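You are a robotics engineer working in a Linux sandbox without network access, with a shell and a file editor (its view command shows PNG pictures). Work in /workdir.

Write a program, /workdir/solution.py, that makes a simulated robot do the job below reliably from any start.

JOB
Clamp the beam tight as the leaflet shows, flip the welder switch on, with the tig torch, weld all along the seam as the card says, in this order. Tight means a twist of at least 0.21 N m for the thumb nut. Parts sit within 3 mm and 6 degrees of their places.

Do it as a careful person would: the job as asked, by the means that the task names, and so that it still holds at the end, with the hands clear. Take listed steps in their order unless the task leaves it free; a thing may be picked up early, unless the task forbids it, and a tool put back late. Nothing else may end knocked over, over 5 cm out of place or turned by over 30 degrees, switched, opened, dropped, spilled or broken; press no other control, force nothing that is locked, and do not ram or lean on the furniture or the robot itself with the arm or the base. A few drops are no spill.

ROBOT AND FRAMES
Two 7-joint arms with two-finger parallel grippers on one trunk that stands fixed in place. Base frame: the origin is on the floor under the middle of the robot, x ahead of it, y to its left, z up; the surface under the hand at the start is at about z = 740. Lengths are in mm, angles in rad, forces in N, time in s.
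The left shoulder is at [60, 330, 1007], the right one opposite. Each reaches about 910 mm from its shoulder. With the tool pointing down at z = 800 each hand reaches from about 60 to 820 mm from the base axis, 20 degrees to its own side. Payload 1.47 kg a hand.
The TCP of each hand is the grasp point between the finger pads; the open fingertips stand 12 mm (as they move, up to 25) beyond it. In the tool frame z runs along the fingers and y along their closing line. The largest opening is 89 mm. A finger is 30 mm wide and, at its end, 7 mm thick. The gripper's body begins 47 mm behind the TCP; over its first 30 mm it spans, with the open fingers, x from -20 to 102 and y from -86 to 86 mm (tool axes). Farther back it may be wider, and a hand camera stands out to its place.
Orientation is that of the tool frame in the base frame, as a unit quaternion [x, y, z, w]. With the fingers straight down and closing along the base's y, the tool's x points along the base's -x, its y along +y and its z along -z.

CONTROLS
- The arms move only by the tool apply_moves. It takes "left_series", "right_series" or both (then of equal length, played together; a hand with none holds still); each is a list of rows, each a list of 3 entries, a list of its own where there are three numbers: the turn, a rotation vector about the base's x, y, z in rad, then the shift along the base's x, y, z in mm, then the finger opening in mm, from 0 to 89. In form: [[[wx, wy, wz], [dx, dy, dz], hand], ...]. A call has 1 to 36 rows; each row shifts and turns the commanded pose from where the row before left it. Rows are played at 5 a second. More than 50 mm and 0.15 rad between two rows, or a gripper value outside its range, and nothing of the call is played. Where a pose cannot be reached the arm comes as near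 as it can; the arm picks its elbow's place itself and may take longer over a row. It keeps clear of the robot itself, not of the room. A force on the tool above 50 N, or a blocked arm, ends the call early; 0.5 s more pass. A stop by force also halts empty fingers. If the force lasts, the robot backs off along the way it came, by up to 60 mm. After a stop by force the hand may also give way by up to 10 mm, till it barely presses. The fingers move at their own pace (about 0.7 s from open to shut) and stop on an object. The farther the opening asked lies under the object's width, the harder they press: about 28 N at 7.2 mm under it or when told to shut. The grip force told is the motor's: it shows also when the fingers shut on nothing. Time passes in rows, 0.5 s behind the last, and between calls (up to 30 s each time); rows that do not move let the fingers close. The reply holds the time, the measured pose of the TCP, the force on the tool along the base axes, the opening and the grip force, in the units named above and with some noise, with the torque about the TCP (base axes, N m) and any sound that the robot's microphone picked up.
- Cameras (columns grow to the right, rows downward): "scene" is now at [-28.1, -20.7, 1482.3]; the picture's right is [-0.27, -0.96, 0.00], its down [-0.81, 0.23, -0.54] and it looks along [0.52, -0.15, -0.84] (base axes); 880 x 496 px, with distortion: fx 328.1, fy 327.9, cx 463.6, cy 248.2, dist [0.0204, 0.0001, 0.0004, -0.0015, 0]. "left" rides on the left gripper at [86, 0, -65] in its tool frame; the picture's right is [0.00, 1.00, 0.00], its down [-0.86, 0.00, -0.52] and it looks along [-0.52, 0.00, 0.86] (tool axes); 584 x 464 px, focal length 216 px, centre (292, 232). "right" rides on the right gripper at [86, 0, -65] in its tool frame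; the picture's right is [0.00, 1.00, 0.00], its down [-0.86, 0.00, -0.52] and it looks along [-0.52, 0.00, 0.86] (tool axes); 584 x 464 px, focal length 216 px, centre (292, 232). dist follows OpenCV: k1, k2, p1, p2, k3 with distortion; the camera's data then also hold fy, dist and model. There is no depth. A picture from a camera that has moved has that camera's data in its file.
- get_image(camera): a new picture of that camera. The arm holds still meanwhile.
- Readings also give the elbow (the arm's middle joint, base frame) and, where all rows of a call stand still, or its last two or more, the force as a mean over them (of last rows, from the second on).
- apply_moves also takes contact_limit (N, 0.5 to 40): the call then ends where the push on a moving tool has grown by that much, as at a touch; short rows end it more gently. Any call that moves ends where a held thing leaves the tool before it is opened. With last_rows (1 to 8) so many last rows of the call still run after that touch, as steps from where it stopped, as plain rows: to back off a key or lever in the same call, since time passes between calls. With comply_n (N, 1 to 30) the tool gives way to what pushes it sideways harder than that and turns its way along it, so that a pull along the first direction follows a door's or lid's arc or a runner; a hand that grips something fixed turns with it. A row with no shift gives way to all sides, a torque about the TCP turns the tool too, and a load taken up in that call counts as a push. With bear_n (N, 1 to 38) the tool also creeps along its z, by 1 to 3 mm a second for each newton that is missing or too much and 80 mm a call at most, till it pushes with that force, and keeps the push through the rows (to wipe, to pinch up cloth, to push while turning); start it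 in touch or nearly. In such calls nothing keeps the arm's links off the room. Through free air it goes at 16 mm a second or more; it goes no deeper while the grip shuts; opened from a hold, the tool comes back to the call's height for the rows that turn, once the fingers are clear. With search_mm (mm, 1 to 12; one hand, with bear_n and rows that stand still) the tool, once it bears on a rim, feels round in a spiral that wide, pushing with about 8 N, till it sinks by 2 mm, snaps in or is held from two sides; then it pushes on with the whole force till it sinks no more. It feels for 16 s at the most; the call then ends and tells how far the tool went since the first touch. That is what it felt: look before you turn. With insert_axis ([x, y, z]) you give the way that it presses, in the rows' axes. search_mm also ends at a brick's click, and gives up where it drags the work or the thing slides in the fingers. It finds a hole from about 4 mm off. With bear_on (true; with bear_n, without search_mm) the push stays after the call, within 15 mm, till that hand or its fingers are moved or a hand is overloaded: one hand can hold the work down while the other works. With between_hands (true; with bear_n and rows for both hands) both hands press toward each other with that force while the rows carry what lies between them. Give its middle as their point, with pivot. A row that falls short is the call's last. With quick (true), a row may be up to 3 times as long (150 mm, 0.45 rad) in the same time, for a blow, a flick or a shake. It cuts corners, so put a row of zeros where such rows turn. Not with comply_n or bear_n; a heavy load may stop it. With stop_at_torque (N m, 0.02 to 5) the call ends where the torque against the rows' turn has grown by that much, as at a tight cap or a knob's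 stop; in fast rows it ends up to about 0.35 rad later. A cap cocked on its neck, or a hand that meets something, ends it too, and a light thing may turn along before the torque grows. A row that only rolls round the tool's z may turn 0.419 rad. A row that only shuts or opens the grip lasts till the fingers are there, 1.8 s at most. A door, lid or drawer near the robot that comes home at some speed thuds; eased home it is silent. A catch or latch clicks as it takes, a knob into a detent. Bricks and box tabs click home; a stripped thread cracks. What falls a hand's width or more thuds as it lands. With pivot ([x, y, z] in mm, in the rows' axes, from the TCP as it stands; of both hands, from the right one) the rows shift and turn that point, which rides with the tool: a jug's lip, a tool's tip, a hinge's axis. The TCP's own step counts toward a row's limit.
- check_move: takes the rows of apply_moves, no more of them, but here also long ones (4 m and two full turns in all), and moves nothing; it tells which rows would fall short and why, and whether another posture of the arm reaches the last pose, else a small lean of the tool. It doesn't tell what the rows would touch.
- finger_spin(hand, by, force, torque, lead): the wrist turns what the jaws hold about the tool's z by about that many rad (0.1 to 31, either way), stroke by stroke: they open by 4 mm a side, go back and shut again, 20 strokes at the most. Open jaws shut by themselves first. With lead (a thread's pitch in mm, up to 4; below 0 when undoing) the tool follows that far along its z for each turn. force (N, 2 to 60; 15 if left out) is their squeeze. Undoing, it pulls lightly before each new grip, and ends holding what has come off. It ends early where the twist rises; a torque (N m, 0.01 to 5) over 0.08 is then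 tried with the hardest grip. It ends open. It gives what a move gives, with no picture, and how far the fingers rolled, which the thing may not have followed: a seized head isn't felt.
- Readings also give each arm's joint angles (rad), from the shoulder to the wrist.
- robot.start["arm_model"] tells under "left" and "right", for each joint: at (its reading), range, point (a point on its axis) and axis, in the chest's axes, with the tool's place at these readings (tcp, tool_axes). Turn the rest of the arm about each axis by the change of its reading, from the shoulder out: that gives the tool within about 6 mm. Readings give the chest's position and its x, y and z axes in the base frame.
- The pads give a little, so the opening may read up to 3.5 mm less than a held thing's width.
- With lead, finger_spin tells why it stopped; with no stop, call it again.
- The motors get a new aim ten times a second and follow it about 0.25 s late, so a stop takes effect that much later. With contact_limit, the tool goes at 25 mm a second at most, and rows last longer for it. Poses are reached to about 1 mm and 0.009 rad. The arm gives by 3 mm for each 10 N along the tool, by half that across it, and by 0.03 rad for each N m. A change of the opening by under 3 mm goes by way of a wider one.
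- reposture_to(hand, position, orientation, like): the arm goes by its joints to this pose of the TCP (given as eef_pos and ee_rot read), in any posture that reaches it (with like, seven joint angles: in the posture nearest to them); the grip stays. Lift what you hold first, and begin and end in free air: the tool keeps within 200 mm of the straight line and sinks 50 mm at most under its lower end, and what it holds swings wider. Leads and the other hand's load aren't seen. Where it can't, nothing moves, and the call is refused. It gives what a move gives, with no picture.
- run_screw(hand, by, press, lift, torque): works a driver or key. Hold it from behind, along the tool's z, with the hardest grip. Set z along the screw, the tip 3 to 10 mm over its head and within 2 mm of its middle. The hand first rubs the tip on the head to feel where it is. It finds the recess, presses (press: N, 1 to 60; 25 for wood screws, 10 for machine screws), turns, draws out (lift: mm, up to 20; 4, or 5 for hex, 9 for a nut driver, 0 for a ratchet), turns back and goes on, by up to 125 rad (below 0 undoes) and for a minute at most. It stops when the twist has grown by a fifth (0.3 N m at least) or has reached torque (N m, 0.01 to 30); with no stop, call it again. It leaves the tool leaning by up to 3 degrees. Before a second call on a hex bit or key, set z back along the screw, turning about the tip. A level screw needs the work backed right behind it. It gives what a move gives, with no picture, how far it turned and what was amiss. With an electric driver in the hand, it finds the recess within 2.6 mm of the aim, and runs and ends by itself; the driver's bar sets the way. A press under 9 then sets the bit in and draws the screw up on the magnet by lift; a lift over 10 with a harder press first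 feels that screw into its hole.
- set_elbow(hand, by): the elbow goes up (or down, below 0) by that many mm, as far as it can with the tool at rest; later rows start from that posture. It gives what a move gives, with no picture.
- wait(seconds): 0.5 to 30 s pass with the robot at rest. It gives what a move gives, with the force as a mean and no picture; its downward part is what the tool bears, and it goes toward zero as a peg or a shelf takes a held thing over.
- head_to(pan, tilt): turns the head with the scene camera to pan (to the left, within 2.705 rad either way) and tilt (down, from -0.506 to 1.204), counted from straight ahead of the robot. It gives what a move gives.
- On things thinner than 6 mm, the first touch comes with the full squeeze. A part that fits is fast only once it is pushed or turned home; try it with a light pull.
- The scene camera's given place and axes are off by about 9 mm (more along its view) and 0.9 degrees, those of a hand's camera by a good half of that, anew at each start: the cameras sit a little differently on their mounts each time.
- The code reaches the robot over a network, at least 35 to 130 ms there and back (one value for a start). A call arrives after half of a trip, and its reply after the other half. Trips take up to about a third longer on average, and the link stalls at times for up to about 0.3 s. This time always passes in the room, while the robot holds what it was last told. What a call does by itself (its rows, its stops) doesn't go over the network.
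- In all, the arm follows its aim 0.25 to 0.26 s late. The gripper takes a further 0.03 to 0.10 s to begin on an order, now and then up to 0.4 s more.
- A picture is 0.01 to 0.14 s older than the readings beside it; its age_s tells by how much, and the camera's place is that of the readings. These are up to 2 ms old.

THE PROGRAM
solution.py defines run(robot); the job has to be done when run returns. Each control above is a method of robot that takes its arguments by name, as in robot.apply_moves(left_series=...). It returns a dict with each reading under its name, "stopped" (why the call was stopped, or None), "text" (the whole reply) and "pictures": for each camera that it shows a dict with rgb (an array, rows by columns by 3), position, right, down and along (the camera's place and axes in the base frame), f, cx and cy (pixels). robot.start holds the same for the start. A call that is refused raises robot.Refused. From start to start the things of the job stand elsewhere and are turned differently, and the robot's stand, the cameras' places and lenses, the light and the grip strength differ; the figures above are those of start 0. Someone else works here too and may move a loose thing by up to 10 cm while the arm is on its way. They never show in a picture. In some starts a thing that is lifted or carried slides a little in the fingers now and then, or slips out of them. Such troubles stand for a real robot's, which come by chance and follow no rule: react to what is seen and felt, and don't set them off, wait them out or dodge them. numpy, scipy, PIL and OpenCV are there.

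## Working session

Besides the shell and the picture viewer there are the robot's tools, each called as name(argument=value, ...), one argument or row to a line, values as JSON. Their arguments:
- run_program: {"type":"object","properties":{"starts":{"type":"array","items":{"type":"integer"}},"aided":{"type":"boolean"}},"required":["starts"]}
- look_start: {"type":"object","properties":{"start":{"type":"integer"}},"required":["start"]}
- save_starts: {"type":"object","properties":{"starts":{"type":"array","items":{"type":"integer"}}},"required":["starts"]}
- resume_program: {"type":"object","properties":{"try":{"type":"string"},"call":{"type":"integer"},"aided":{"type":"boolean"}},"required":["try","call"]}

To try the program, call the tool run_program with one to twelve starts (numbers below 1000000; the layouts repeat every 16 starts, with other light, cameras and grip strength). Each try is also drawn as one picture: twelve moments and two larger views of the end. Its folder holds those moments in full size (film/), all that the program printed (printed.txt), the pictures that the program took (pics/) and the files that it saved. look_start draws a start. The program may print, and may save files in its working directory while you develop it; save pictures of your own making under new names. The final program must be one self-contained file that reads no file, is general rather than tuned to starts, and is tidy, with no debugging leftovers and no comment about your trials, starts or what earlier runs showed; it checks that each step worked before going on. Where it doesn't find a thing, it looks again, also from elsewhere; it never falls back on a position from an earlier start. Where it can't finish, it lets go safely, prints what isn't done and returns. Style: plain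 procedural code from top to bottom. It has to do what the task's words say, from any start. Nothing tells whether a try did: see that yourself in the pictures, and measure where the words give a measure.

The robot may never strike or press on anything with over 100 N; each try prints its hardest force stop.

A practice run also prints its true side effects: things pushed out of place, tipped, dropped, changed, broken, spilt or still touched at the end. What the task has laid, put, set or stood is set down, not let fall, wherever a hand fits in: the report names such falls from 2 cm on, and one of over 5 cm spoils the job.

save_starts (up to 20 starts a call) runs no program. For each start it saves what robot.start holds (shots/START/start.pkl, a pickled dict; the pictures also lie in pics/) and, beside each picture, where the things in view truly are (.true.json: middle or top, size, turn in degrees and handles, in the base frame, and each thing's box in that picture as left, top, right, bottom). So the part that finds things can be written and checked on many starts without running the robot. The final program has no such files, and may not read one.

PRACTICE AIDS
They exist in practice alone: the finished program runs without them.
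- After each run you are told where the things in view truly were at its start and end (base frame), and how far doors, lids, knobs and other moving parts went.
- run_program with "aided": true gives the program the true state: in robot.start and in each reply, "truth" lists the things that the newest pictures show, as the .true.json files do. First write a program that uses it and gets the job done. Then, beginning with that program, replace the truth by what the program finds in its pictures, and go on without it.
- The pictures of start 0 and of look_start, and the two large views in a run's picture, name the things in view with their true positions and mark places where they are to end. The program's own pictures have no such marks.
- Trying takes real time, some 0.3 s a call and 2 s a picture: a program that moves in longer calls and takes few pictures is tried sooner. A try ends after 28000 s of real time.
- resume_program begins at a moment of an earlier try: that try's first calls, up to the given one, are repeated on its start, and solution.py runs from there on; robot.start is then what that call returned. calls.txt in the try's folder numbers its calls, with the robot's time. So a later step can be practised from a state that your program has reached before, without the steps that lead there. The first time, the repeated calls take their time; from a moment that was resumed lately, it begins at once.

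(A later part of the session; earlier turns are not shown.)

View /workdir/v/a.png

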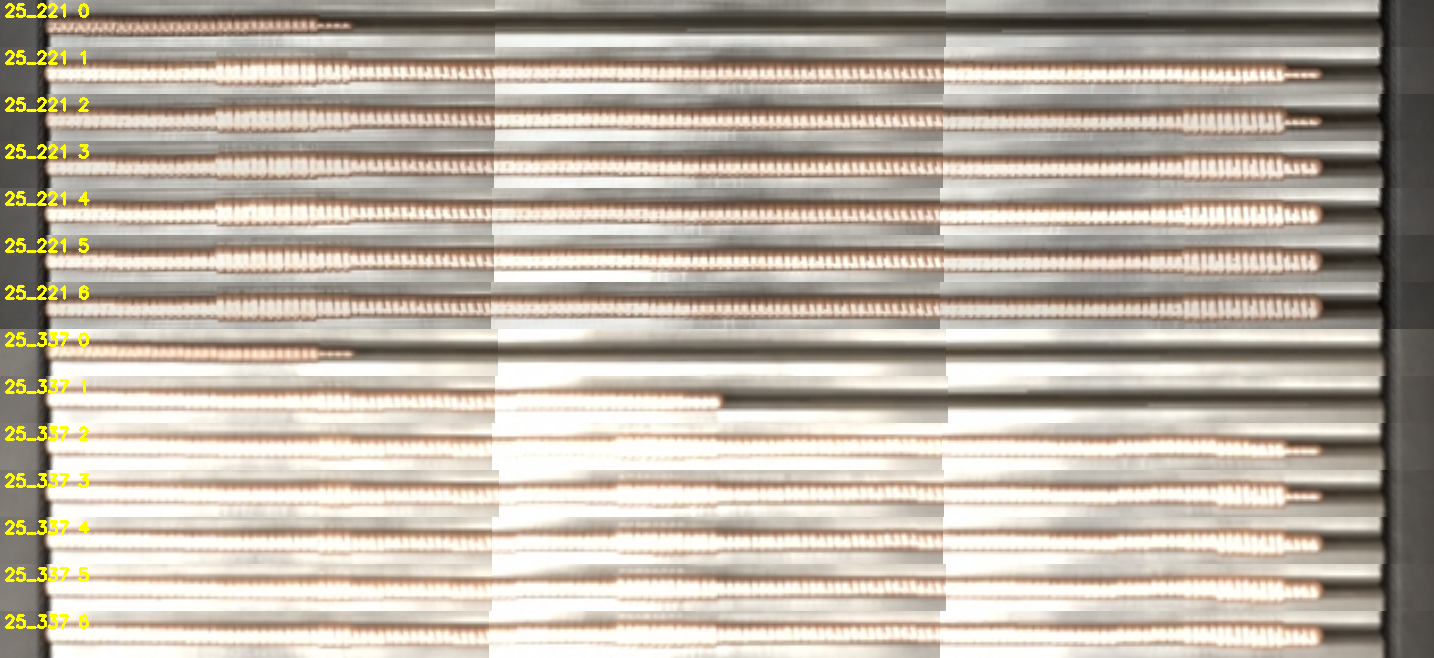

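```bash
cd /workdir; wc -l src/*.py; cat src/09_finish.py
```

```text
   67 src/01_head.py
   68 src/02_geom.py
   71 src/03_robot.py
  207 src/04_plan.py
  142 src/05_vision.py
  108 src/06_jig.py
  366 src/07_find.py
  365 src/08_handle.py
  238 src/09_finish.py
   40 src/10_run.py
 1672 total
# ---------------------------------------------------------------- the thumb nuts

def clockwise_arc(start, centre, angle, turn_step, lead=0.0):
    """Poses that turn the tool about the vertical through the centre, sinking by the lead for each turn."""
    count = max(1, math.ceil(abs(angle) / turn_step))
    return [shifted(turned(start, -part * UP, centre), -lead * part / (2 * math.pi) * UP)
            for part in angle * np.arange(1, count + 1) / count]


def turn_clockwise(hand, centre, angle, turn_step, torque, lead=0.0):
    """Turn the hand by the angle, or till the torque has grown that much. Returns how far it went."""
    start, before = S.aim[hand], winding(hand, tool(hand), joints(hand)[6])
    if play(hand, clockwise_arc(start, centre, angle, turn_step, lead), turn_step=0.41, stop_at_torque=torque):
        return angle
    rough = before - winding(hand, tool(hand), joints(hand)[6])
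    return rough + wrapped(lean_and_heading(start)[1] - lean_and_heading(tool(hand))[1] - rough)


def plan_strokes(nut):
    """The hand, grasp and first heading that give the nut the longest comfortable stroke."""
    (holds, hold_costs), step, plans = grasps("nut"), math.pi / 16, []
    frames = np.array([nut.pose @ pose(turn=-index * step * UP) for index in range(32)])
    for hand in HANDS:
        ratings = rate_grasps(hand, frames, holds, 40, obstacles(nut), 2)
        for hold, hold_cost, costs, windings in zip(holds, hold_costs, *ratings):
            goes_on = (np.maximum(costs, np.roll(costs, -1)) < 2.5) & (np.abs(windings - np.roll(windings, -1)) < 0.5)
            for first in np.flatnonzero(goes_on & ~np.roll(goes_on, 1)):
                stroke = step * np.roll(goes_on, -first).argmin()
                plans.append(SimpleNamespace(part=nut, hand=hand, grasp=hold, source=frames[first], opening=40,
                                             stroke=stroke, cost=10 / stroke + hold_cost + 0.3 * S.parked[hand]))
    if not plans:
        raise RuntimeError("a thumb nut is out of reach")
    return min(plans, key=lambda plan: plan.cost)


def tighten(nut):
    """Spin the nut down stroke by stroke, then twist it slowly till it bears the torque twice running.

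    Where the pads slide round the nut before that, the torque is eased, but never below the least allowed.
    """
    plan, centre = plan_strokes(nut), nut.pose[:3, 3]
    hand, pace = plan.hand, 0.4 if plan.grasp[2, 2] < -0.999 else 0.14
    if not (travel(hand, backed_off(plan.source @ plan.grasp), plan.opening) and close_on(plan)):
        raise RuntimeError("a thumb nut can't be gripped")
    stops, total, torque = 0, 0.0, FULL_TORQUE
    while holding(plan) and total < 60:
        if stops:
            angle = turn_clockwise(hand, centre, min(plan.stroke, 1.4), 0.04, torque)
        else:
            angle = turn_clockwise(hand, centre, plan.stroke, pace, 0.16, THREAD_PITCH)
        total += max(angle, 0.3)
        if "torque" in str(S.now["stopped"]):
            stops += 1
        elif stops:
            stops, torque = 0, max(LEAST_TORQUE, 0.85 * torque)
        if stops == 3:
            break
        height = max(STRAP_TOP, THREAD_START - THREAD_PITCH * total / (2 * math.pi)) + SIZE["nut"][2] / 2
        plan.source = shifted(plan.source, (height - in_jig(plan.source)[2]) * UP)
        grip(hand, plan.opening)
        play(hand, clockwise_arc(S.aim[hand], centre, -angle, pace) + [plan.source @ plan.grasp], turn_step=0.41)
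        grip(hand, 0)
    let_go(plan)
    if stops < 3 or THREAD_PITCH * total / (2 * math.pi) < (THREAD_START - STRAP_TOP) / 2:
        raise RuntimeError("a thumb nut won't come down tight")


def tighten_nuts():
    for nut in [part for part in S.parts if part.kind == "nut"]:
        tighten(nut)


# ---------------------------------------------------------------- the switch

def switch_heading(view):
    """Which way the white line on top of the switch's bar points, from the jig's x axis."""
    lines = np.array([[(x, y, SIZE["switch"][2] / 2) for x in range(8, 16)] for y in (0, -3.5, 3.5)])
    headings = np.radians(np.arange(-180, 180, 2))
    points = np.array([mapped(pose(S.switch.pose[:3, 3], yaw * UP), lines) for yaw in yaw_of(S.jig) + headings])
    blue = sampled(view.rgb[..., 2], project(view, points)).mean(2)
    return headings[gaussian_filter1d(blue[:, 0] - blue[:, 1:].max(1), 2, mode="wrap").argmax()]


def switch_on():
    """Turn the bar a quarter turn, so that its mark points from OFF on the left to ON on the right."""
    upright = pose(S.switch.pose[:3, 3], yaw_of(S.jig) * UP)
    plan = plan_move(S.switch, upright, upright)
    if plan.cost == math.inf:
        raise RuntimeError("the switch is out of reach")
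    hand, middle = plan.hand, plan.target
    for _ in range(4):
        if not travel(hand, backed_off(middle @ plan.grasp), 45):
            continue
        heading = switch_heading(look(hand))
        if abs(heading + math.pi / 4) < 0.15:
            return
        plan.source, plan.opening = middle @ pose(turn=heading * UP), 45
        if play(hand, [backed_off(plan.source @ plan.grasp)]) and close_on(plan):
            turn_clockwise(hand, middle[:3, 3], heading + math.pi / 4 + 0.12, 0.05, 0.3)
            let_go(plan)
            S.switch.pose = upright
    raise RuntimeError("the switch won't turn to ON")


# ---------------------------------------------------------------- the weld

def torch_on_seam(y, height, attitude):
    """The torch's pose with its tip that high over the seam.

    Its attitude (heading, pitch, roll) is the given one at the left end and eases to upright at the right.
    """
    upright = np.array([math.pi / 2, 0, 0])
    angles = upright + (attitude - upright) * (y + SEAM_END) / (2 * SEAM_END)
    return S.jig @ pose((0.4, y, BEAM_TOP + height), Rotation.from_euler("ZYX", angles).as_rotvec()) @ pose(-TORCH_TIP)


def plan_weld():
    """The hand, grasp and attitude that take the torch from its rest all along the seam with the least strain."""
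    points, (holds, hold_costs), plans = obstacles(S.torch), grasps("torch"), []
    attitudes = np.radians(list(itertools.product(range(40, 91, 10), (0, -5), range(-24, 25, 8))))
    frames = np.array([S.torch.pose] + [torch_on_seam(SEAM_END, 0, attitude) for attitude in attitudes])
    for hand in HANDS:
        costs, windings = rate_grasps(hand, frames, holds, 42, points, 8)
        costs = (costs[:, :1] + costs[:, 1:] + hold_costs[:, None] + np.abs(attitudes - [math.pi / 2, 0, 0]) @ [2, 4, 3]
                 + 2 * S.parked[hand] + np.where(np.abs(windings[:, 1:] - windings[:, :1]) < math.pi, 0, np.inf))
        plans += [SimpleNamespace(part=S.torch, hand=hand, grasp=holds[h], source=S.torch.pose, opening=42,
                                  attitude=attitudes[a], cost=costs[h, a]) for h, a in np.argwhere(np.isfinite(costs))]
    tall = points[points[:, 2] > S.jig[2, 3] + BEAM_TOP + 3]
    for plan in sorted(plans, key=lambda plan: plan.cost):
        way = np.array([torch_on_seam(y, 0, plan.attitude) for y in np.linspace(SEAM_END, -SEAM_END, 21)])
        if (pose_costs(plan.hand, way @ plan.grasp, 20, points, 8).max() < 4
                and all(room_round("torch", frame, tall) > 2 for frame in way)):
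            return plan
    raise RuntimeError("the torch can't reach along the seam")


def torch_slide(plan):
    """How far the held torch sits ahead of where it is thought to be, by the rear edge of its dark handle."""
    view, slides = look(plan.hand), np.arange(-13, 15, 0.25)
    lines = [[(HANDLE_REAR + slide, y, 9) for y in range(-4, 5)] for slide in slides]
    shade = sampled(view.rgb, project(view, mapped(view.tool @ inverse(plan.grasp), lines))).mean((1, 2))
    return slides[gaussian_filter1d(shade, 4, order=1, mode="nearest").argmax()]


def carry_torch(plan, goal):
    """Carry the torch to above that pose, and allow for how it sits in the fingers there. True if it got there."""
    if not (holding(plan) and carry(plan, goal)):
        return False
    plan.grasp = pose((-torch_slide(plan), 0, 0)) @ plan.grasp
    return holding(plan)


def run_bead(plan, start, end):
    """Touch the tip on the seam, lift it to strike the arc, follow the seam without a stop, and lift away.

    A pause between calls would be a stop, so all of it is one call. Its rows last long enough because
    the idle hand moves too, and under a contact limit no hand goes faster than 25 mm a second.
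    """
    hand, idle = plan.hand, OTHER[plan.hand]
    count = math.ceil((start - end - 9.5) / (2 * WELDING_SPEED))
    stations = np.append(start - 1.5, np.linspace(start - 10, end - 0.5, count + 1))
    ready = torch_on_seam(stations[0], 7, plan.attitude)
    if not (carry_torch(plan, ready) and play(hand, [ready @ plan.grasp], step=3, contact_limit=2)):
        return
    if not feel(hand, -17 * UP, 1.5, speed=2.5):
        return
    touch = in_jig(held_pose(plan) @ pose(TORCH_TIP))[2] - BEAM_TOP
    height = np.clip(ARC_LENGTH, touch + 4.6, touch + 5.7)
    way = [S.aim[hand]] + [torch_on_seam(y, height, plan.attitude) @ plan.grasp for y in stations]
    way.append(shifted(way[-1], 25 * UP))
    seconds = -np.diff(stations) / ([STARTING_SPEED] + count * [WELDING_SPEED])
    strides = np.r_[0, 25 * seconds * np.resize([1, 1, -1, -1], len(seconds)), 0]
    command("apply_moves", contact_limit=8, last_rows=1,
            **{hand + "_series": [row(*step_between(a, b), 0) for a, b in zip(way, way[1:])],
               idle + "_series": [row(stride * UP, 0 * UP, S.opening[idle]) for stride in strides]})
    aside, S.aim = S.aim[idle], {one: tool(one) for one in HANDS}
    play(idle, [aside])


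def find_torch_again():
    S.torch.pose = search("the torch in its rest", find_torch, [], S.torch.pose[:3, 3] + 150 * S.jig[:3, 1])


def put_torch_back(plan):
    """Lay the torch in its rest, and see that it lies there."""
    plan.target = plan.source
    if carry_torch(plan, plan.target):
        lower(plan, 16, 9)
    elif holding(plan):
        raise RuntimeError("the torch can't be brought back to its rest")
    let_go(plan)
    S.torch.pose, score = fit_part([look(plan.hand)], "torch", plan.target)
    if score < 0.4 or length((S.torch.pose - plan.target)[:3, 3]) > 10:
        find_torch_again()


def bead_at(views, y):
    """How wide the bright band between coppery borders is at that place, and whether the dark groove shows.

    Both are judged against the tubes beside it.
    """
    points = mapped(S.jig, [[(x, y + dy, BEAM_TOP) for dy in range(-3, 4)] for x in np.arange(-12, 12, 0.3)])
    showing = nearest_views(views, points.mean((0, 1)))
    if not showing:
        raise RuntimeError("the bead can't be looked over")
    profile = sampled(showing[0].rgb, project(showing[0], points)).mean(1)
    red, _, blue = (profile[20:60] / (1 + np.median(np.r_[profile[:18], profile[-18:]], 0))).T
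    coppery = np.flatnonzero(red > 1.13 * blue)
    band = red[coppery[0]:coppery[-1] + 1] if len(coppery) else red[:0]
    return 0.3 * (band > 0.6).sum(), red.min() < 0.5


def unwelded_stretches():
    """The stretches of the seam, each from its left end to its right, where the bead is thin or missing."""
    views = []
    for y in (-135, 0, 135):
        target = on_jig(0, y, BEAM_TOP)[:3, 3]
        views += look_at(nearer_hand(target), target, 170, yaw_of(S.jig) + math.pi)
    widths, grooved = np.array([bead_at(views, y) for y in np.arange(SEAM_END - 5, -SEAM_END, -10)]).T
    wanting = grooved * (widths < max(2.9, 0.57 * np.median(widths)))
    return (SEAM_END - 10 * np.flatnonzero(np.diff(np.r_[0, wanting, 0]))).reshape(-1, 2).tolist()


def weld():
    """Weld from left to right, look the bead over, and go back to any stretch that was missed."""
    stretches = [(SEAM_END, -SEAM_END)]
    for _ in range(7):
        plan = plan_weld()
        if not take(plan):
            find_torch_again()
            continue
        for start, end in stretches:
            run_bead(plan, start, end)
        put_torch_back(plan)
        stretches = unwelded_stretches()
        if not stretches:
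            return
    raise RuntimeError("the bead has gaps")
```

```bash
cd /workdir; cat src/01*.py src/07*.py
```

```text
"""Clamp the beam in its jig, switch the welder on and TIG-weld the seam.

Lengths are in mm and angles in rad; a pose is a 4 x 4 matrix. The jig's frame has its
origin on the bench under the jig's middle, y along the beam to the left and z up.
A part's frame has its origin in the part's middle, x along its length and z up.
"""
import itertools
import math
from types import SimpleNamespace

import cv2
import numpy as np
from scipy.ndimage import gaussian_filter1d, map_coordinates, maximum_filter1d, uniform_filter1d
from scipy.optimize import least_squares
from scipy.spatial.transform import Rotation

HANDS = ("left", "right")
OTHER = {"left": "right", "right": "left"}
SIDE = {"left": 1, "right": -1}
UP = np.array([0.0, 0.0, 1.0])
UNTURNED = np.eye(4)
FINGERS_DOWN = np.diag([-1.0, 1.0, -1.0, 1.0])
WIDE_OPEN = 89.0
CAMERA_ON_TOOL = np.array([[0, -0.856, -0.517, 86], [1, 0, 0, 0], [0, -0.517, 0.856, -65], [0, 0, 0, 1]])
BENCH_HEIGHT = 740.0
MAP_CELL = 3.0

# The jig: heights, and its blue locators as (x, y, half length in x, half length in y).
PLATE_TOP = 12.0
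BEAM_TOP = 37.0
STRAP_TOP = 51.0
THREAD_START = 58.0
STUD_TOP = 65.0
STUD_X = 42.0
THREAD_PITCH = 1.25
LOCATORS = ([(x, y, 7.1, 14.1) for x in (-32.57, 32.57) for y in (-120, 120)]
            + [(x, y, 7.1, 9.1) for x in (-32.57, 32.57) for y in (-212.8, 212.8)]
            + [(0, y, 14.1, 7.05) for y in (-232.95, 232.95)])

# The things to be gripped: their size, and how far the fingertips reach down from the top.
SIZE = {"run-off piece": (50, 25, 25), "tube": (400, 25, 25), "strap": (50, 24, 14), "nut": (29, 29, 17),
        "switch": (40, 12, 20), "torch": (110, 20, 20)}
GRIP_DEPTH = {"run-off piece": 10.5, "tube": 11.5, "strap": 11.0, "nut": 14.0, "switch": 16.0, "torch": 19.0}
TUBE_WEIGHT = 4.2

# How high the middle of a part is when it has been put on a stud.
ON_STUD = {"strap": STRAP_TOP - SIZE["strap"][2] / 2, "nut": THREAD_START + SIZE["nut"][2] / 2}

# The torch, from the middle of its handle: the handle's rear edge, the electrode's tip and the way it points.
HANDLE_REAR = -56.0
TORCH_TIP = np.array([107.5, 0.0, -57.3])
TORCH_RAKE = math.radians(15)

# Heights over the bench: the torch's handle in its rest, and the foot of the switch's bar.
TORCH_REST = 76.0
KNOB_FOOT = 48.0

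# The job's measures: torques in N m (tight is 0.21), the seam's half length, and the arc's length and speeds.
FULL_TORQUE = 0.42
LEAST_TORQUE = 0.27
SEAM_END = 200.0
ARC_LENGTH = 3.5
STARTING_SPEED = 4.6
WELDING_SPEED = 5.95

# What is known of the robot and the bench; run() fills it in.
S = SimpleNamespace()
# ---------------------------------------------------------------- finding the parts

def features_of(kind):
    """The convex shapes by whose outlines a thing is known, each with its colour; the main one first."""
    if kind == "tube":
        return [(corners((400, 21, 0)) + 12.5 * UP, "bright")]
    if kind == "nut":
        return [(np.concatenate([ring(14.4, -4.3), ring(14.4, 8.5)]), "red"), (ring(4.2, 8.5), "dark")]
    if kind == "strap":
        return [(corners(SIZE[kind]), "green"), (ring(4.75, 7), "dark")]
    if kind == "knob":
        return [(np.concatenate([ring(20, 0), ring(20, -8)]), "red")]
    if kind == "torch":
        cup = np.concatenate([ring(5.2, 7.6), ring(7.5, 23.7), ring(7.5, 70)])
        return [(np.concatenate([corners((110, 20, 15)), corners((110, 15, 20))]), "dark"),
                (mapped(pose(TORCH_TIP, (0, -TORCH_RAKE, 0)), cup), "pink")]
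    return [(np.concatenate([corners(size) for size in ((50, 25, 20), (50, 23.5, 23.5), (50, 20, 25))]), "dark")]


def fit_outlines(views, features, guess, spreads):
    """Fit the features to the edges of their colours.

    The spreads tell how far the pose may be from the guess: three shifts and three turns, in its own axes.
    Returns the pose, and the share of the main outline in view that has an edge on it.
    """
    scales = np.append(spreads, [0.5] * len(features))

    def placed(values):
        return guess @ pose(*(values * scales)[:6].reshape(2, 3))

    def errors(values, found):
        frame, widening = placed(values), (values * scales)[6:]
        offsets = [edge_errors(view, edges, frame) - widening[k] for k, view, edges in found]
        return np.concatenate(offsets + [0.3 * values])

    values = np.zeros(len(scales))
    for span in (6, 4, 2):
        frame = placed(values)
        found = [(k, view, edges_near(view, *outline(view, shape, frame), frame, colour, span))
                 for k, (shape, colour) in enumerate(features) for view in views]
        for _ in range(4):
            misses = errors(values, found)
            slopes = np.array([errors(values + nudge, found) - misses for nudge in 1e-3 * np.eye(len(values))]) / 1e-3
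            weights = 1 / (1 + (4 * misses / span) ** 2)
            weights[-len(values):] = 10
            values -= np.linalg.solve(slopes * weights @ slopes.T, slopes * weights @ misses)
    main = found[:len(views)]
    hits = (np.abs(errors(values, main)[:-len(values)]) < 1).sum()
    return placed(values), hits / max(sum(edges[3] for _, _, edges in main), 20)


def nearest_views(views, place):
    showing = [view for view in views if sampled(view.free, project(view, [place]))[0]]
    return sorted(showing, key=lambda view: length(view.given[:3, 3] - place))[:4]


def fit_part(views, kind, guess):
    """The pose near the guess, at its height, that fits the nearest views best, and how well it does (0 to 1)."""
    views = nearest_views(views, guess[:3, 3])
    if not views:
        return guess, 0.0
    round_part = kind in ("nut", "knob")
    return fit_outlines(views, features_of(kind), guess, (10, 10, 0, 0, 0, 0 if round_part else 0.6))


def nut_likeness(views, frame):
    """A factor for the score of a nut's outline, from its faces: round a dark hole it is red above, brass below."""
    votes, contrast = 0, 0
    for view in views:
        eye = mapped(inverse(frame), view.given[:3, 3])
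        face, hole = (sampled(view.rgb, project(view, mapped(frame, ring(radius, 8.5 if eye[2] > 0 else -4.3))))
                      for radius in (6.3, 2.5))
        votes += eye[2] / length(eye) * ((tint(face, "red") > 0).mean() - 0.5)
        contrast += max(0, 1 - hole[:, 0].mean() / (face[:, 0].mean() + 1)) / len(views)
    return 1 + 1.7 * contrast ** 2 if votes > 0 else 0


def stretches_of(points):
    """For each point of a run-off piece's outline: whether it is on one end, on a side, or on the other end."""
    return 1.0 * (np.trunc(points[:, :1] / 24.9) == [-1, 0, 1])


def run_off_likeness(views, frame):
    """A factor for the score of a run-off piece's outline: unlike a strip of shadow, it has an edge at both ends."""
    (shape, colour), hits, in_view = features_of("run-off piece")[0], np.zeros(3), np.ones(3)
    for view in views:
        points, normals = outline(view, shape, frame)
        edges = edges_near(view, points, normals, frame, colour, 2)
        hits += (np.abs(edge_errors(view, edges, frame)) < 1.3) @ stretches_of(edges[0])
        in_view += sampled(view.free, project(view, mapped(frame, points))) @ stretches_of(points)
    return min(1.2, 0.45 + (hits / in_view)[::2].min())


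def ways_to_lie(kind, propped):
    """How a fallen part may lie other than flat: each way's pose from the flat one, its spreads and a handicap."""
    ways, (roll, pitch) = [], (0, 0.05) if kind == "tube" else (0.5, 0.5)
    for rise, *tilt in ((20, 0, 0), (8, roll, 0), (8, -roll, 0), (12, 0, pitch), (12, 0, -pitch)) if propped else ():
        ways.append((pose(rise * UP, (*tilt, 0)), (10, 10, 10, roll, pitch, 0.5 * (kind != "nut")), 0.15))
    if kind == "strap":
        ways.append((pose(5 * UP, (math.pi / 2, 0, 0)), (10, 0, 10, 0, 0.5, 0), 0.05))
        ways.append((pose(18 * UP, (0, math.pi / 2, 0)), (3, 10, 10, 0.5, 0.3, 0.3), 0.05))
    if kind == "nut":
        ways.append((pose(turn=(math.pi, 0, 0)), (10, 10, 0, 0, 0, 0), 0))
        for swing in (pose(turn=yaw * UP) for yaw in np.radians(range(0, 360, 30))):
            ways.append((swing @ pose(3.3 * UP, (0.56, 0, 0)), (10, 10, 3, 0, 0.1, 0), 0.05))
            ways.append((swing @ pose(6 * UP, (math.pi / 2, 0, 0)), (10, 0, 10, 0.1, 0.5, 0), 0))
    return ways


def fit_fallen(views, kind, guess):
    """As fit_part, but the part may have turned over, or lie on or against something near, where that fits better."""
    known = [points_of(part) for part in S.parts if part.done or part.kind != kind]
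    others = np.concatenate([*S.fixtures.values(), *known])
    ground = S.jig[2, 3] + ground_height(*in_jig(guess)[:2])
    propped = room_round(kind, guess, others[others[:, 2] > ground + 3]) < 15
    if not propped:
        guess = shifted(guess, (ground + SIZE[kind][2] / 2 - guess[2, 3]) * UP)
    fits, views = [fit_part(views, kind, guess)], nearest_views(views, guess[:3, 3])
    for way, spreads, handicap in ways_to_lie(kind, propped) if views and (fits[0][1] < 0.85 or kind == "nut") else ():
        frame, score = fit_outlines(views, features_of(kind)[:1], guess @ way, spreads)
        if frame[2, 3] > S.jig[2, 3] + SIZE[kind][2] / 2 - 0.5:
            fits.append((frame, score - handicap))
    if kind == "nut":
        fits = [(frame, score * nut_likeness(views, frame)) for frame, score in fits]
    if kind == "run-off piece":
        fits = [(frame, score * run_off_likeness(views, frame) * (room_round(kind, frame, others) > -3))
                for frame, score in fits]
    frame, score = max(fits, key=lambda fit: fit[1])
    return frame, score if len(views) > 1 else 0.65 * score


def on_bench(places):
    """Whether the places lie on the stretch of bench round the jig, in front of the leaflet and the card."""
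    local = mapped(inverse(S.jig), places)
    return (local[..., 0] > -275) & (local[..., 0] < 235) & (np.abs(local[..., 1]) < 590)


def ground_height(x, y):
    """How high over the bench a loose part would rest at these places of the jig's frame."""
    has_beam = sum(part.kind == "tube" and part.done for part in S.parts) == 2
    on_plate, on_beam = (abs(x) < 72) & (abs(y) < 245), has_beam & (abs(x) < 26) & (abs(y) < 226)
    return np.maximum(PLATE_TOP * on_plate, BEAM_TOP * on_beam)


def map_from_above(views, colour, height):
    """The views as one map, that high over the ground: its cells' places, and how much they have the colour."""
    x, y = np.meshgrid(*[np.arange(-200, 201) * MAP_CELL] * 2)
    places = mapped(S.jig, np.stack([x, y, ground_height(x, y) + height], -1))
    total, weight = np.zeros(x.shape), np.full(x.shape, 1e-3)
    for view in views:
        pixels = project(view, places)
        seen = sampled(view.free, pixels).astype(float)
        if colour in ("bright", "dark"):
            shade = np.log(sampled(cv2.blur(view.rgb[..., 2], (2, 2)), pixels + 0.5) + 30)
            if colour == "dark":
                shade = -np.log(sampled(view.rgb.max(2), pixels) + 30)
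            shade -= cv2.blur(shade * seen, (31, 31)) / (cv2.blur(seen, (31, 31)) + 1e-6)
        else:
            shade = sampled(1.0 * mask_of(view, colour), pixels)
        trust = seen * on_bench(places) * (300 / length(places - view.given[:3, 3])).clip(0, 1.3) ** 4
        total, weight = total + trust * shade, weight + trust
    return places, (total / weight).astype(np.float32)


def tube_guesses(views):
    """Poses of the long bright bands on the map."""
    _, shades = map_from_above(views, "bright", 25)
    middle, bands = len(shades) // 2, []
    for degrees in range(-90, 90, 2):
        swing = cv2.getRotationMatrix2D((middle, middle), degrees, 1)
        shade = cv2.warpAffine(shades, swing, shades.shape)
        top, flank = cv2.blur(shade, (5, 5)), cv2.blur(shade, (5, 1))
        ridge = (top - np.maximum(np.roll(flank, 5, 0), np.roll(flank, -5, 0))).clip(-0.1, 0.15)
        band = uniform_filter1d(ridge, round(SIZE["tube"][0] / MAP_CELL), axis=1)
        for line, column in np.argwhere((band == cv2.dilate(band, np.ones((15, 151)))) & (band > 0.06)):
            x, y = (cv2.invertAffineTransform(swing) @ [column, line, 1] - middle) * MAP_CELL
            guess = on_jig(x, y, ground_height(x, y) + 12.5, math.radians(degrees))
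            if on_bench(mapped(guess, corners((340, 0, 0)))).all():
                bands.append((band[line, column], guess))
    return distinct(bands, "tube")[:4]


def snap_to_edges(views, place):
    """How much of a run-off piece's outline can be laid on a dark patch's rim near that place, and at which pose.

    The worst of its two ends and its sides counts.
    """
    shape, best = features_of("run-off piece")[0][0], (0, None)
    shifts, views = filled_box(np.eye(4), (54, 54, 0), 2.5), nearest_views(views, place)
    for yaw in np.radians(range(0, 180, 10)) if views else ():
        frame, rim, in_view = pose(place, yaw * UP), 0, 0
        for view in views:
            points, normals = outline(view, shape, frame)
            some = np.linspace(0, len(points) - 1, 24).astype(int)
            pixels = project(view, mapped(frame, points[some]) + shifts[:, None])
            across = normals[some] * (1 + 400 / length(view.given[:3, 3] - place))
            inner, outer = (sampled(view.rgb[..., 1], pixels + side * across) for side in (-1, 1))
            seen, stretches = 1.0 * sampled(view.free, pixels), stretches_of(points[some])
            rim += (seen * (2.5 * (outer - inner) / (inner + 30)).clip(0, 1)) @ stretches
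            in_view += seen @ stretches
        support = (rim / np.maximum(in_view, 5)).min(1)
        if support.max() > best[0]:
            best = support.max(), shifted(frame, shifts[support > support.max() - 0.02].mean(0))
    return best


def small_part_guesses(views, kind):
    """Poses of the spots on the map that stand out most by the part's colour."""
    places, shades = map_from_above(views, features_of(kind)[0][1], SIZE[kind][2] / 2)
    spots = cv2.GaussianBlur(shades, (0, 0), 3.5) - cv2.GaussianBlur(shades, (0, 0), 9)
    peaks = (spots == cv2.dilate(spots, np.ones((11, 11)))) & (spots > 0.04)
    best = places[peaks][np.argsort(-spots[peaks])[:24]]
    if kind == "run-off piece":
        heels = mapped(S.jig, [(-62, 0, 25), (62, 0, 25)])
        snaps = [snap_to_edges(views, place) for place in best]
        return [frame for support, frame in snaps if support > 0.4 and length(heels - frame[:3, 3]).min() > 25]
    return [pose(place, yaw * UP) for place in best for yaw in np.radians(range(0, 180, 180 if kind == "nut" else 45))]


def overlap(one, other, kind):
    """Whether two poses are too near each other to be those of two parts."""
    offset = mapped(inverse(one), other[:3, 3])
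    return abs(offset[1]) < 20 and abs(offset[0]) < max(20, SIZE[kind][0] / 2)


def distinct(scored, kind):
    """The poses of (score, pose) pairs, best first, without those that overlap a better one."""
    kept = []
    for _, frame in sorted(scored, key=lambda pair: -pair[0]):
        if not any(overlap(other, frame, kind) for other in kept):
            kept.append(frame)
    return kept


def sightings(views, kind, fit=fit_part, hints=(), least=0.55):
    """The poses of the parts of that kind that the views show on the jig's side of the torch, best first."""
    guesses = [*hints, *(tube_guesses(views) if kind == "tube" else small_part_guesses(views, kind))]
    fits = [fit(views, kind, guess) for guess in guesses if in_jig(guess)[1] > in_jig(S.torch.pose)[1] + 20]
    return distinct([(score, frame) for frame, score in fits if score > least], kind)


def nearer_hand(place):
    return min(HANDS, key=lambda hand: length(place - shoulder(hand)) + 200 * S.parked[hand])


def more_views(near=None):
    """Views taken one after another: of the place where a thing was last, then of the whole bench."""
    stations = [] if near is None else [(near, 310, math.pi), (near, 260, math.pi / 2)]
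    for heading in (math.pi, math.pi / 2):
        stations += [(on_jig(x, y, 15)[:3, 3], 320, heading)
                     for x, y in ((50, 390), (-150, 0), (-130, 390), (130, 40), (-60, -260))]
    for target, distance, heading in stations:
        yield from look_at(nearer_hand(target), target, distance, yaw_of(S.jig) + heading)


def search(what, finder, views, near=None):
    """What the finder makes of the views; while that is nothing, views from elsewhere are added to them."""
    found, further = finder(views) if views else None, more_views(near)
    while found is None:
        views.append(next(further, None))
        if views[-1] is None:
            raise RuntimeError(f"{what} can't be found")
        found = finder(views)
    return found


def find_pair(views, kind):
    found = sightings(views, kind)
    return found[:2] if len(found) >= 2 else None


def likely_poses(views, part):
    """Where a lost part may well lie: as it was left; a nut or a strap also on a stud.

    A run-off piece, whose top may be as light as the jig, is tried all round its last place and on the tubes.
    """
    guesses = [pose(part.pose[:3, 3], yaw_of(part.pose) * UP)]
    if part.kind in ON_STUD:
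        guesses += [on_jig(x, 0, ON_STUD[part.kind]) for x in (STUD_X, -STUD_X)]
    if part.kind == "run-off piece":
        x, y, _ = filled_box(pose(in_jig(part.pose)), (150, 250, 0), 50).T
        places = [mapped(S.jig, np.c_[x, y, ground_height(x, y) + 12.5])]
        places += [filled_box(shifted(tube.pose, 25 * UP), (400, 0, 0), 50) for tube in S.parts if tube.kind == "tube"]
        snaps = [snap_to_edges(views, place) for place in np.concatenate(places)]
        guesses += [frame for support, frame in snaps if support > 0.25]
    return guesses


def find_again(part):
    """Look for a part that isn't where it was thought to be, with its twin blanked out of the views.

    With each view it may lie farther off; and where its colour gives it away, its outline may fit worse.
    """
    kind = part.kind
    twin = next(other for other in S.parts if other.kind == kind and other is not part)
    last = part.pose[:3, 3] * [1, 1, 0] + (S.jig[2, 3] + 15) * UP

    def finder(views):
        blank_out(views[-1], mapped(twin.pose, corners(SIZE[kind])))
        reach = 200 if kind == "tube" else 140 * len(views)
        least = max(0.25, 0.7 - 0.1 * len(views)) if kind in ("strap", "nut") else 0.55
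        for frame in sightings(views, kind, fit_fallen, likely_poses(views, part), least) if len(views) > 1 else ():
            if length(frame[:3, 3] - last) < reach and not overlap(twin.pose, frame, kind):
                return frame
        return None

    part.pose = search(f"a {kind}", finder, [], last)


def find_switch(views):
    """The pose of the red disc under the switch's bar, known by the yellow box all round it."""
    guesses = []
    for view in views:
        for place in on_level(view, blobs(mask_of(view, "red"), 80), KNOB_FOOT + 5):
            box = sampled(view.rgb, project(view, ring(33, -9) + place))
            if on_bench(place) and (tint(box, "yellow") > 0).mean() > 0.5:
                guesses.append((-length(view.given[:3, 3] - place), pose(place - 5 * UP)))
    fits = [fit_part(views, "knob", guess) for guess in distinct(guesses, "nut")]
    return next((frame for frame, score in fits if score > 0.35), None)


def find_torch(views):
    """The pose of the torch, known by its pink cup and the dark handle that leads from it over the yellow rest."""
    cup = mapped(pose(TORCH_TIP, (0, -TORCH_RAKE, 0)), 17 * UP)
    handle, guesses = np.outer(np.arange(-48, 49, 4), [1, 0, 0]), []
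    for view in views:
        places = on_level(view, blobs(mask_of(view, "pink"), 25), TORCH_REST + cup[2])
        dark = cv2.blur((view.rgb.max(2) < 0.8 * np.median(view.rgb[:280].max(2))) * 1.0 * view.free, (15, 15))
        yellow = cv2.blur(1.0 * mask_of(view, "yellow"), (15, 15))
        for place in places[on_bench(places)]:
            options = [pose(place, yaw * UP) @ pose(-cup) for yaw in np.radians(np.arange(360))]
            lines = np.array([mapped(option, handle) for option in options])
            scores = (sampled(dark, project(view, lines)).mean(1)
                      * sampled(yellow, project(view, lines - 73 * UP)).mean(1))
            if scores.max() > 0.15:
                guesses.append(options[scores.argmax()])
    fits = [fit_part(views, "torch", guess) for guess in guesses]
    frame, score = max(fits, key=lambda fit: fit[1], default=(None, 0))
    return frame if score > 0.55 else None


def set_switch(knob):
    S.switch = SimpleNamespace(kind="switch", pose=shifted(knob, SIZE["switch"][2] / 2 * UP), done=False)
    S.parts.append(S.switch)
    S.fixtures["switch box"] = filled_box(shifted(knob, -26 * UP), (96, 84, 44))


def set_torch(frame):
    S.torch = SimpleNamespace(kind="torch", pose=frame, done=False)
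    S.parts.append(S.torch)
    S.fixtures["torch rest"] = np.concatenate([filled_box(frame @ pose((x, 0, -37)), (6, 30, 78)) for x in (-48, 48)])


def survey():
    """Find the jig, the welder's switch, the torch and the eight loose parts."""
    find_jig()
    views = []
    calibrate("right", views)
    views += look_at("right", on_jig(-120, -400, 60)[:3, 3], 240, yaw_of(S.jig) + math.pi)
    set_switch(search("the welder's switch", find_switch, views))
    set_torch(search("the torch", find_torch, views))
    calibrate("left", views)
    views += look_at("left", on_jig(50, 390, 15)[:3, 3], 320, yaw_of(S.jig) + math.pi)
    for kind in ("nut", "strap", "run-off piece", "tube"):
        pair = search(f"the second {kind}", lambda views, kind=kind: find_pair(views, kind), views)
        S.parts += [SimpleNamespace(kind=kind, pose=frame, first_pose=frame, done=False) for frame in pair]
```

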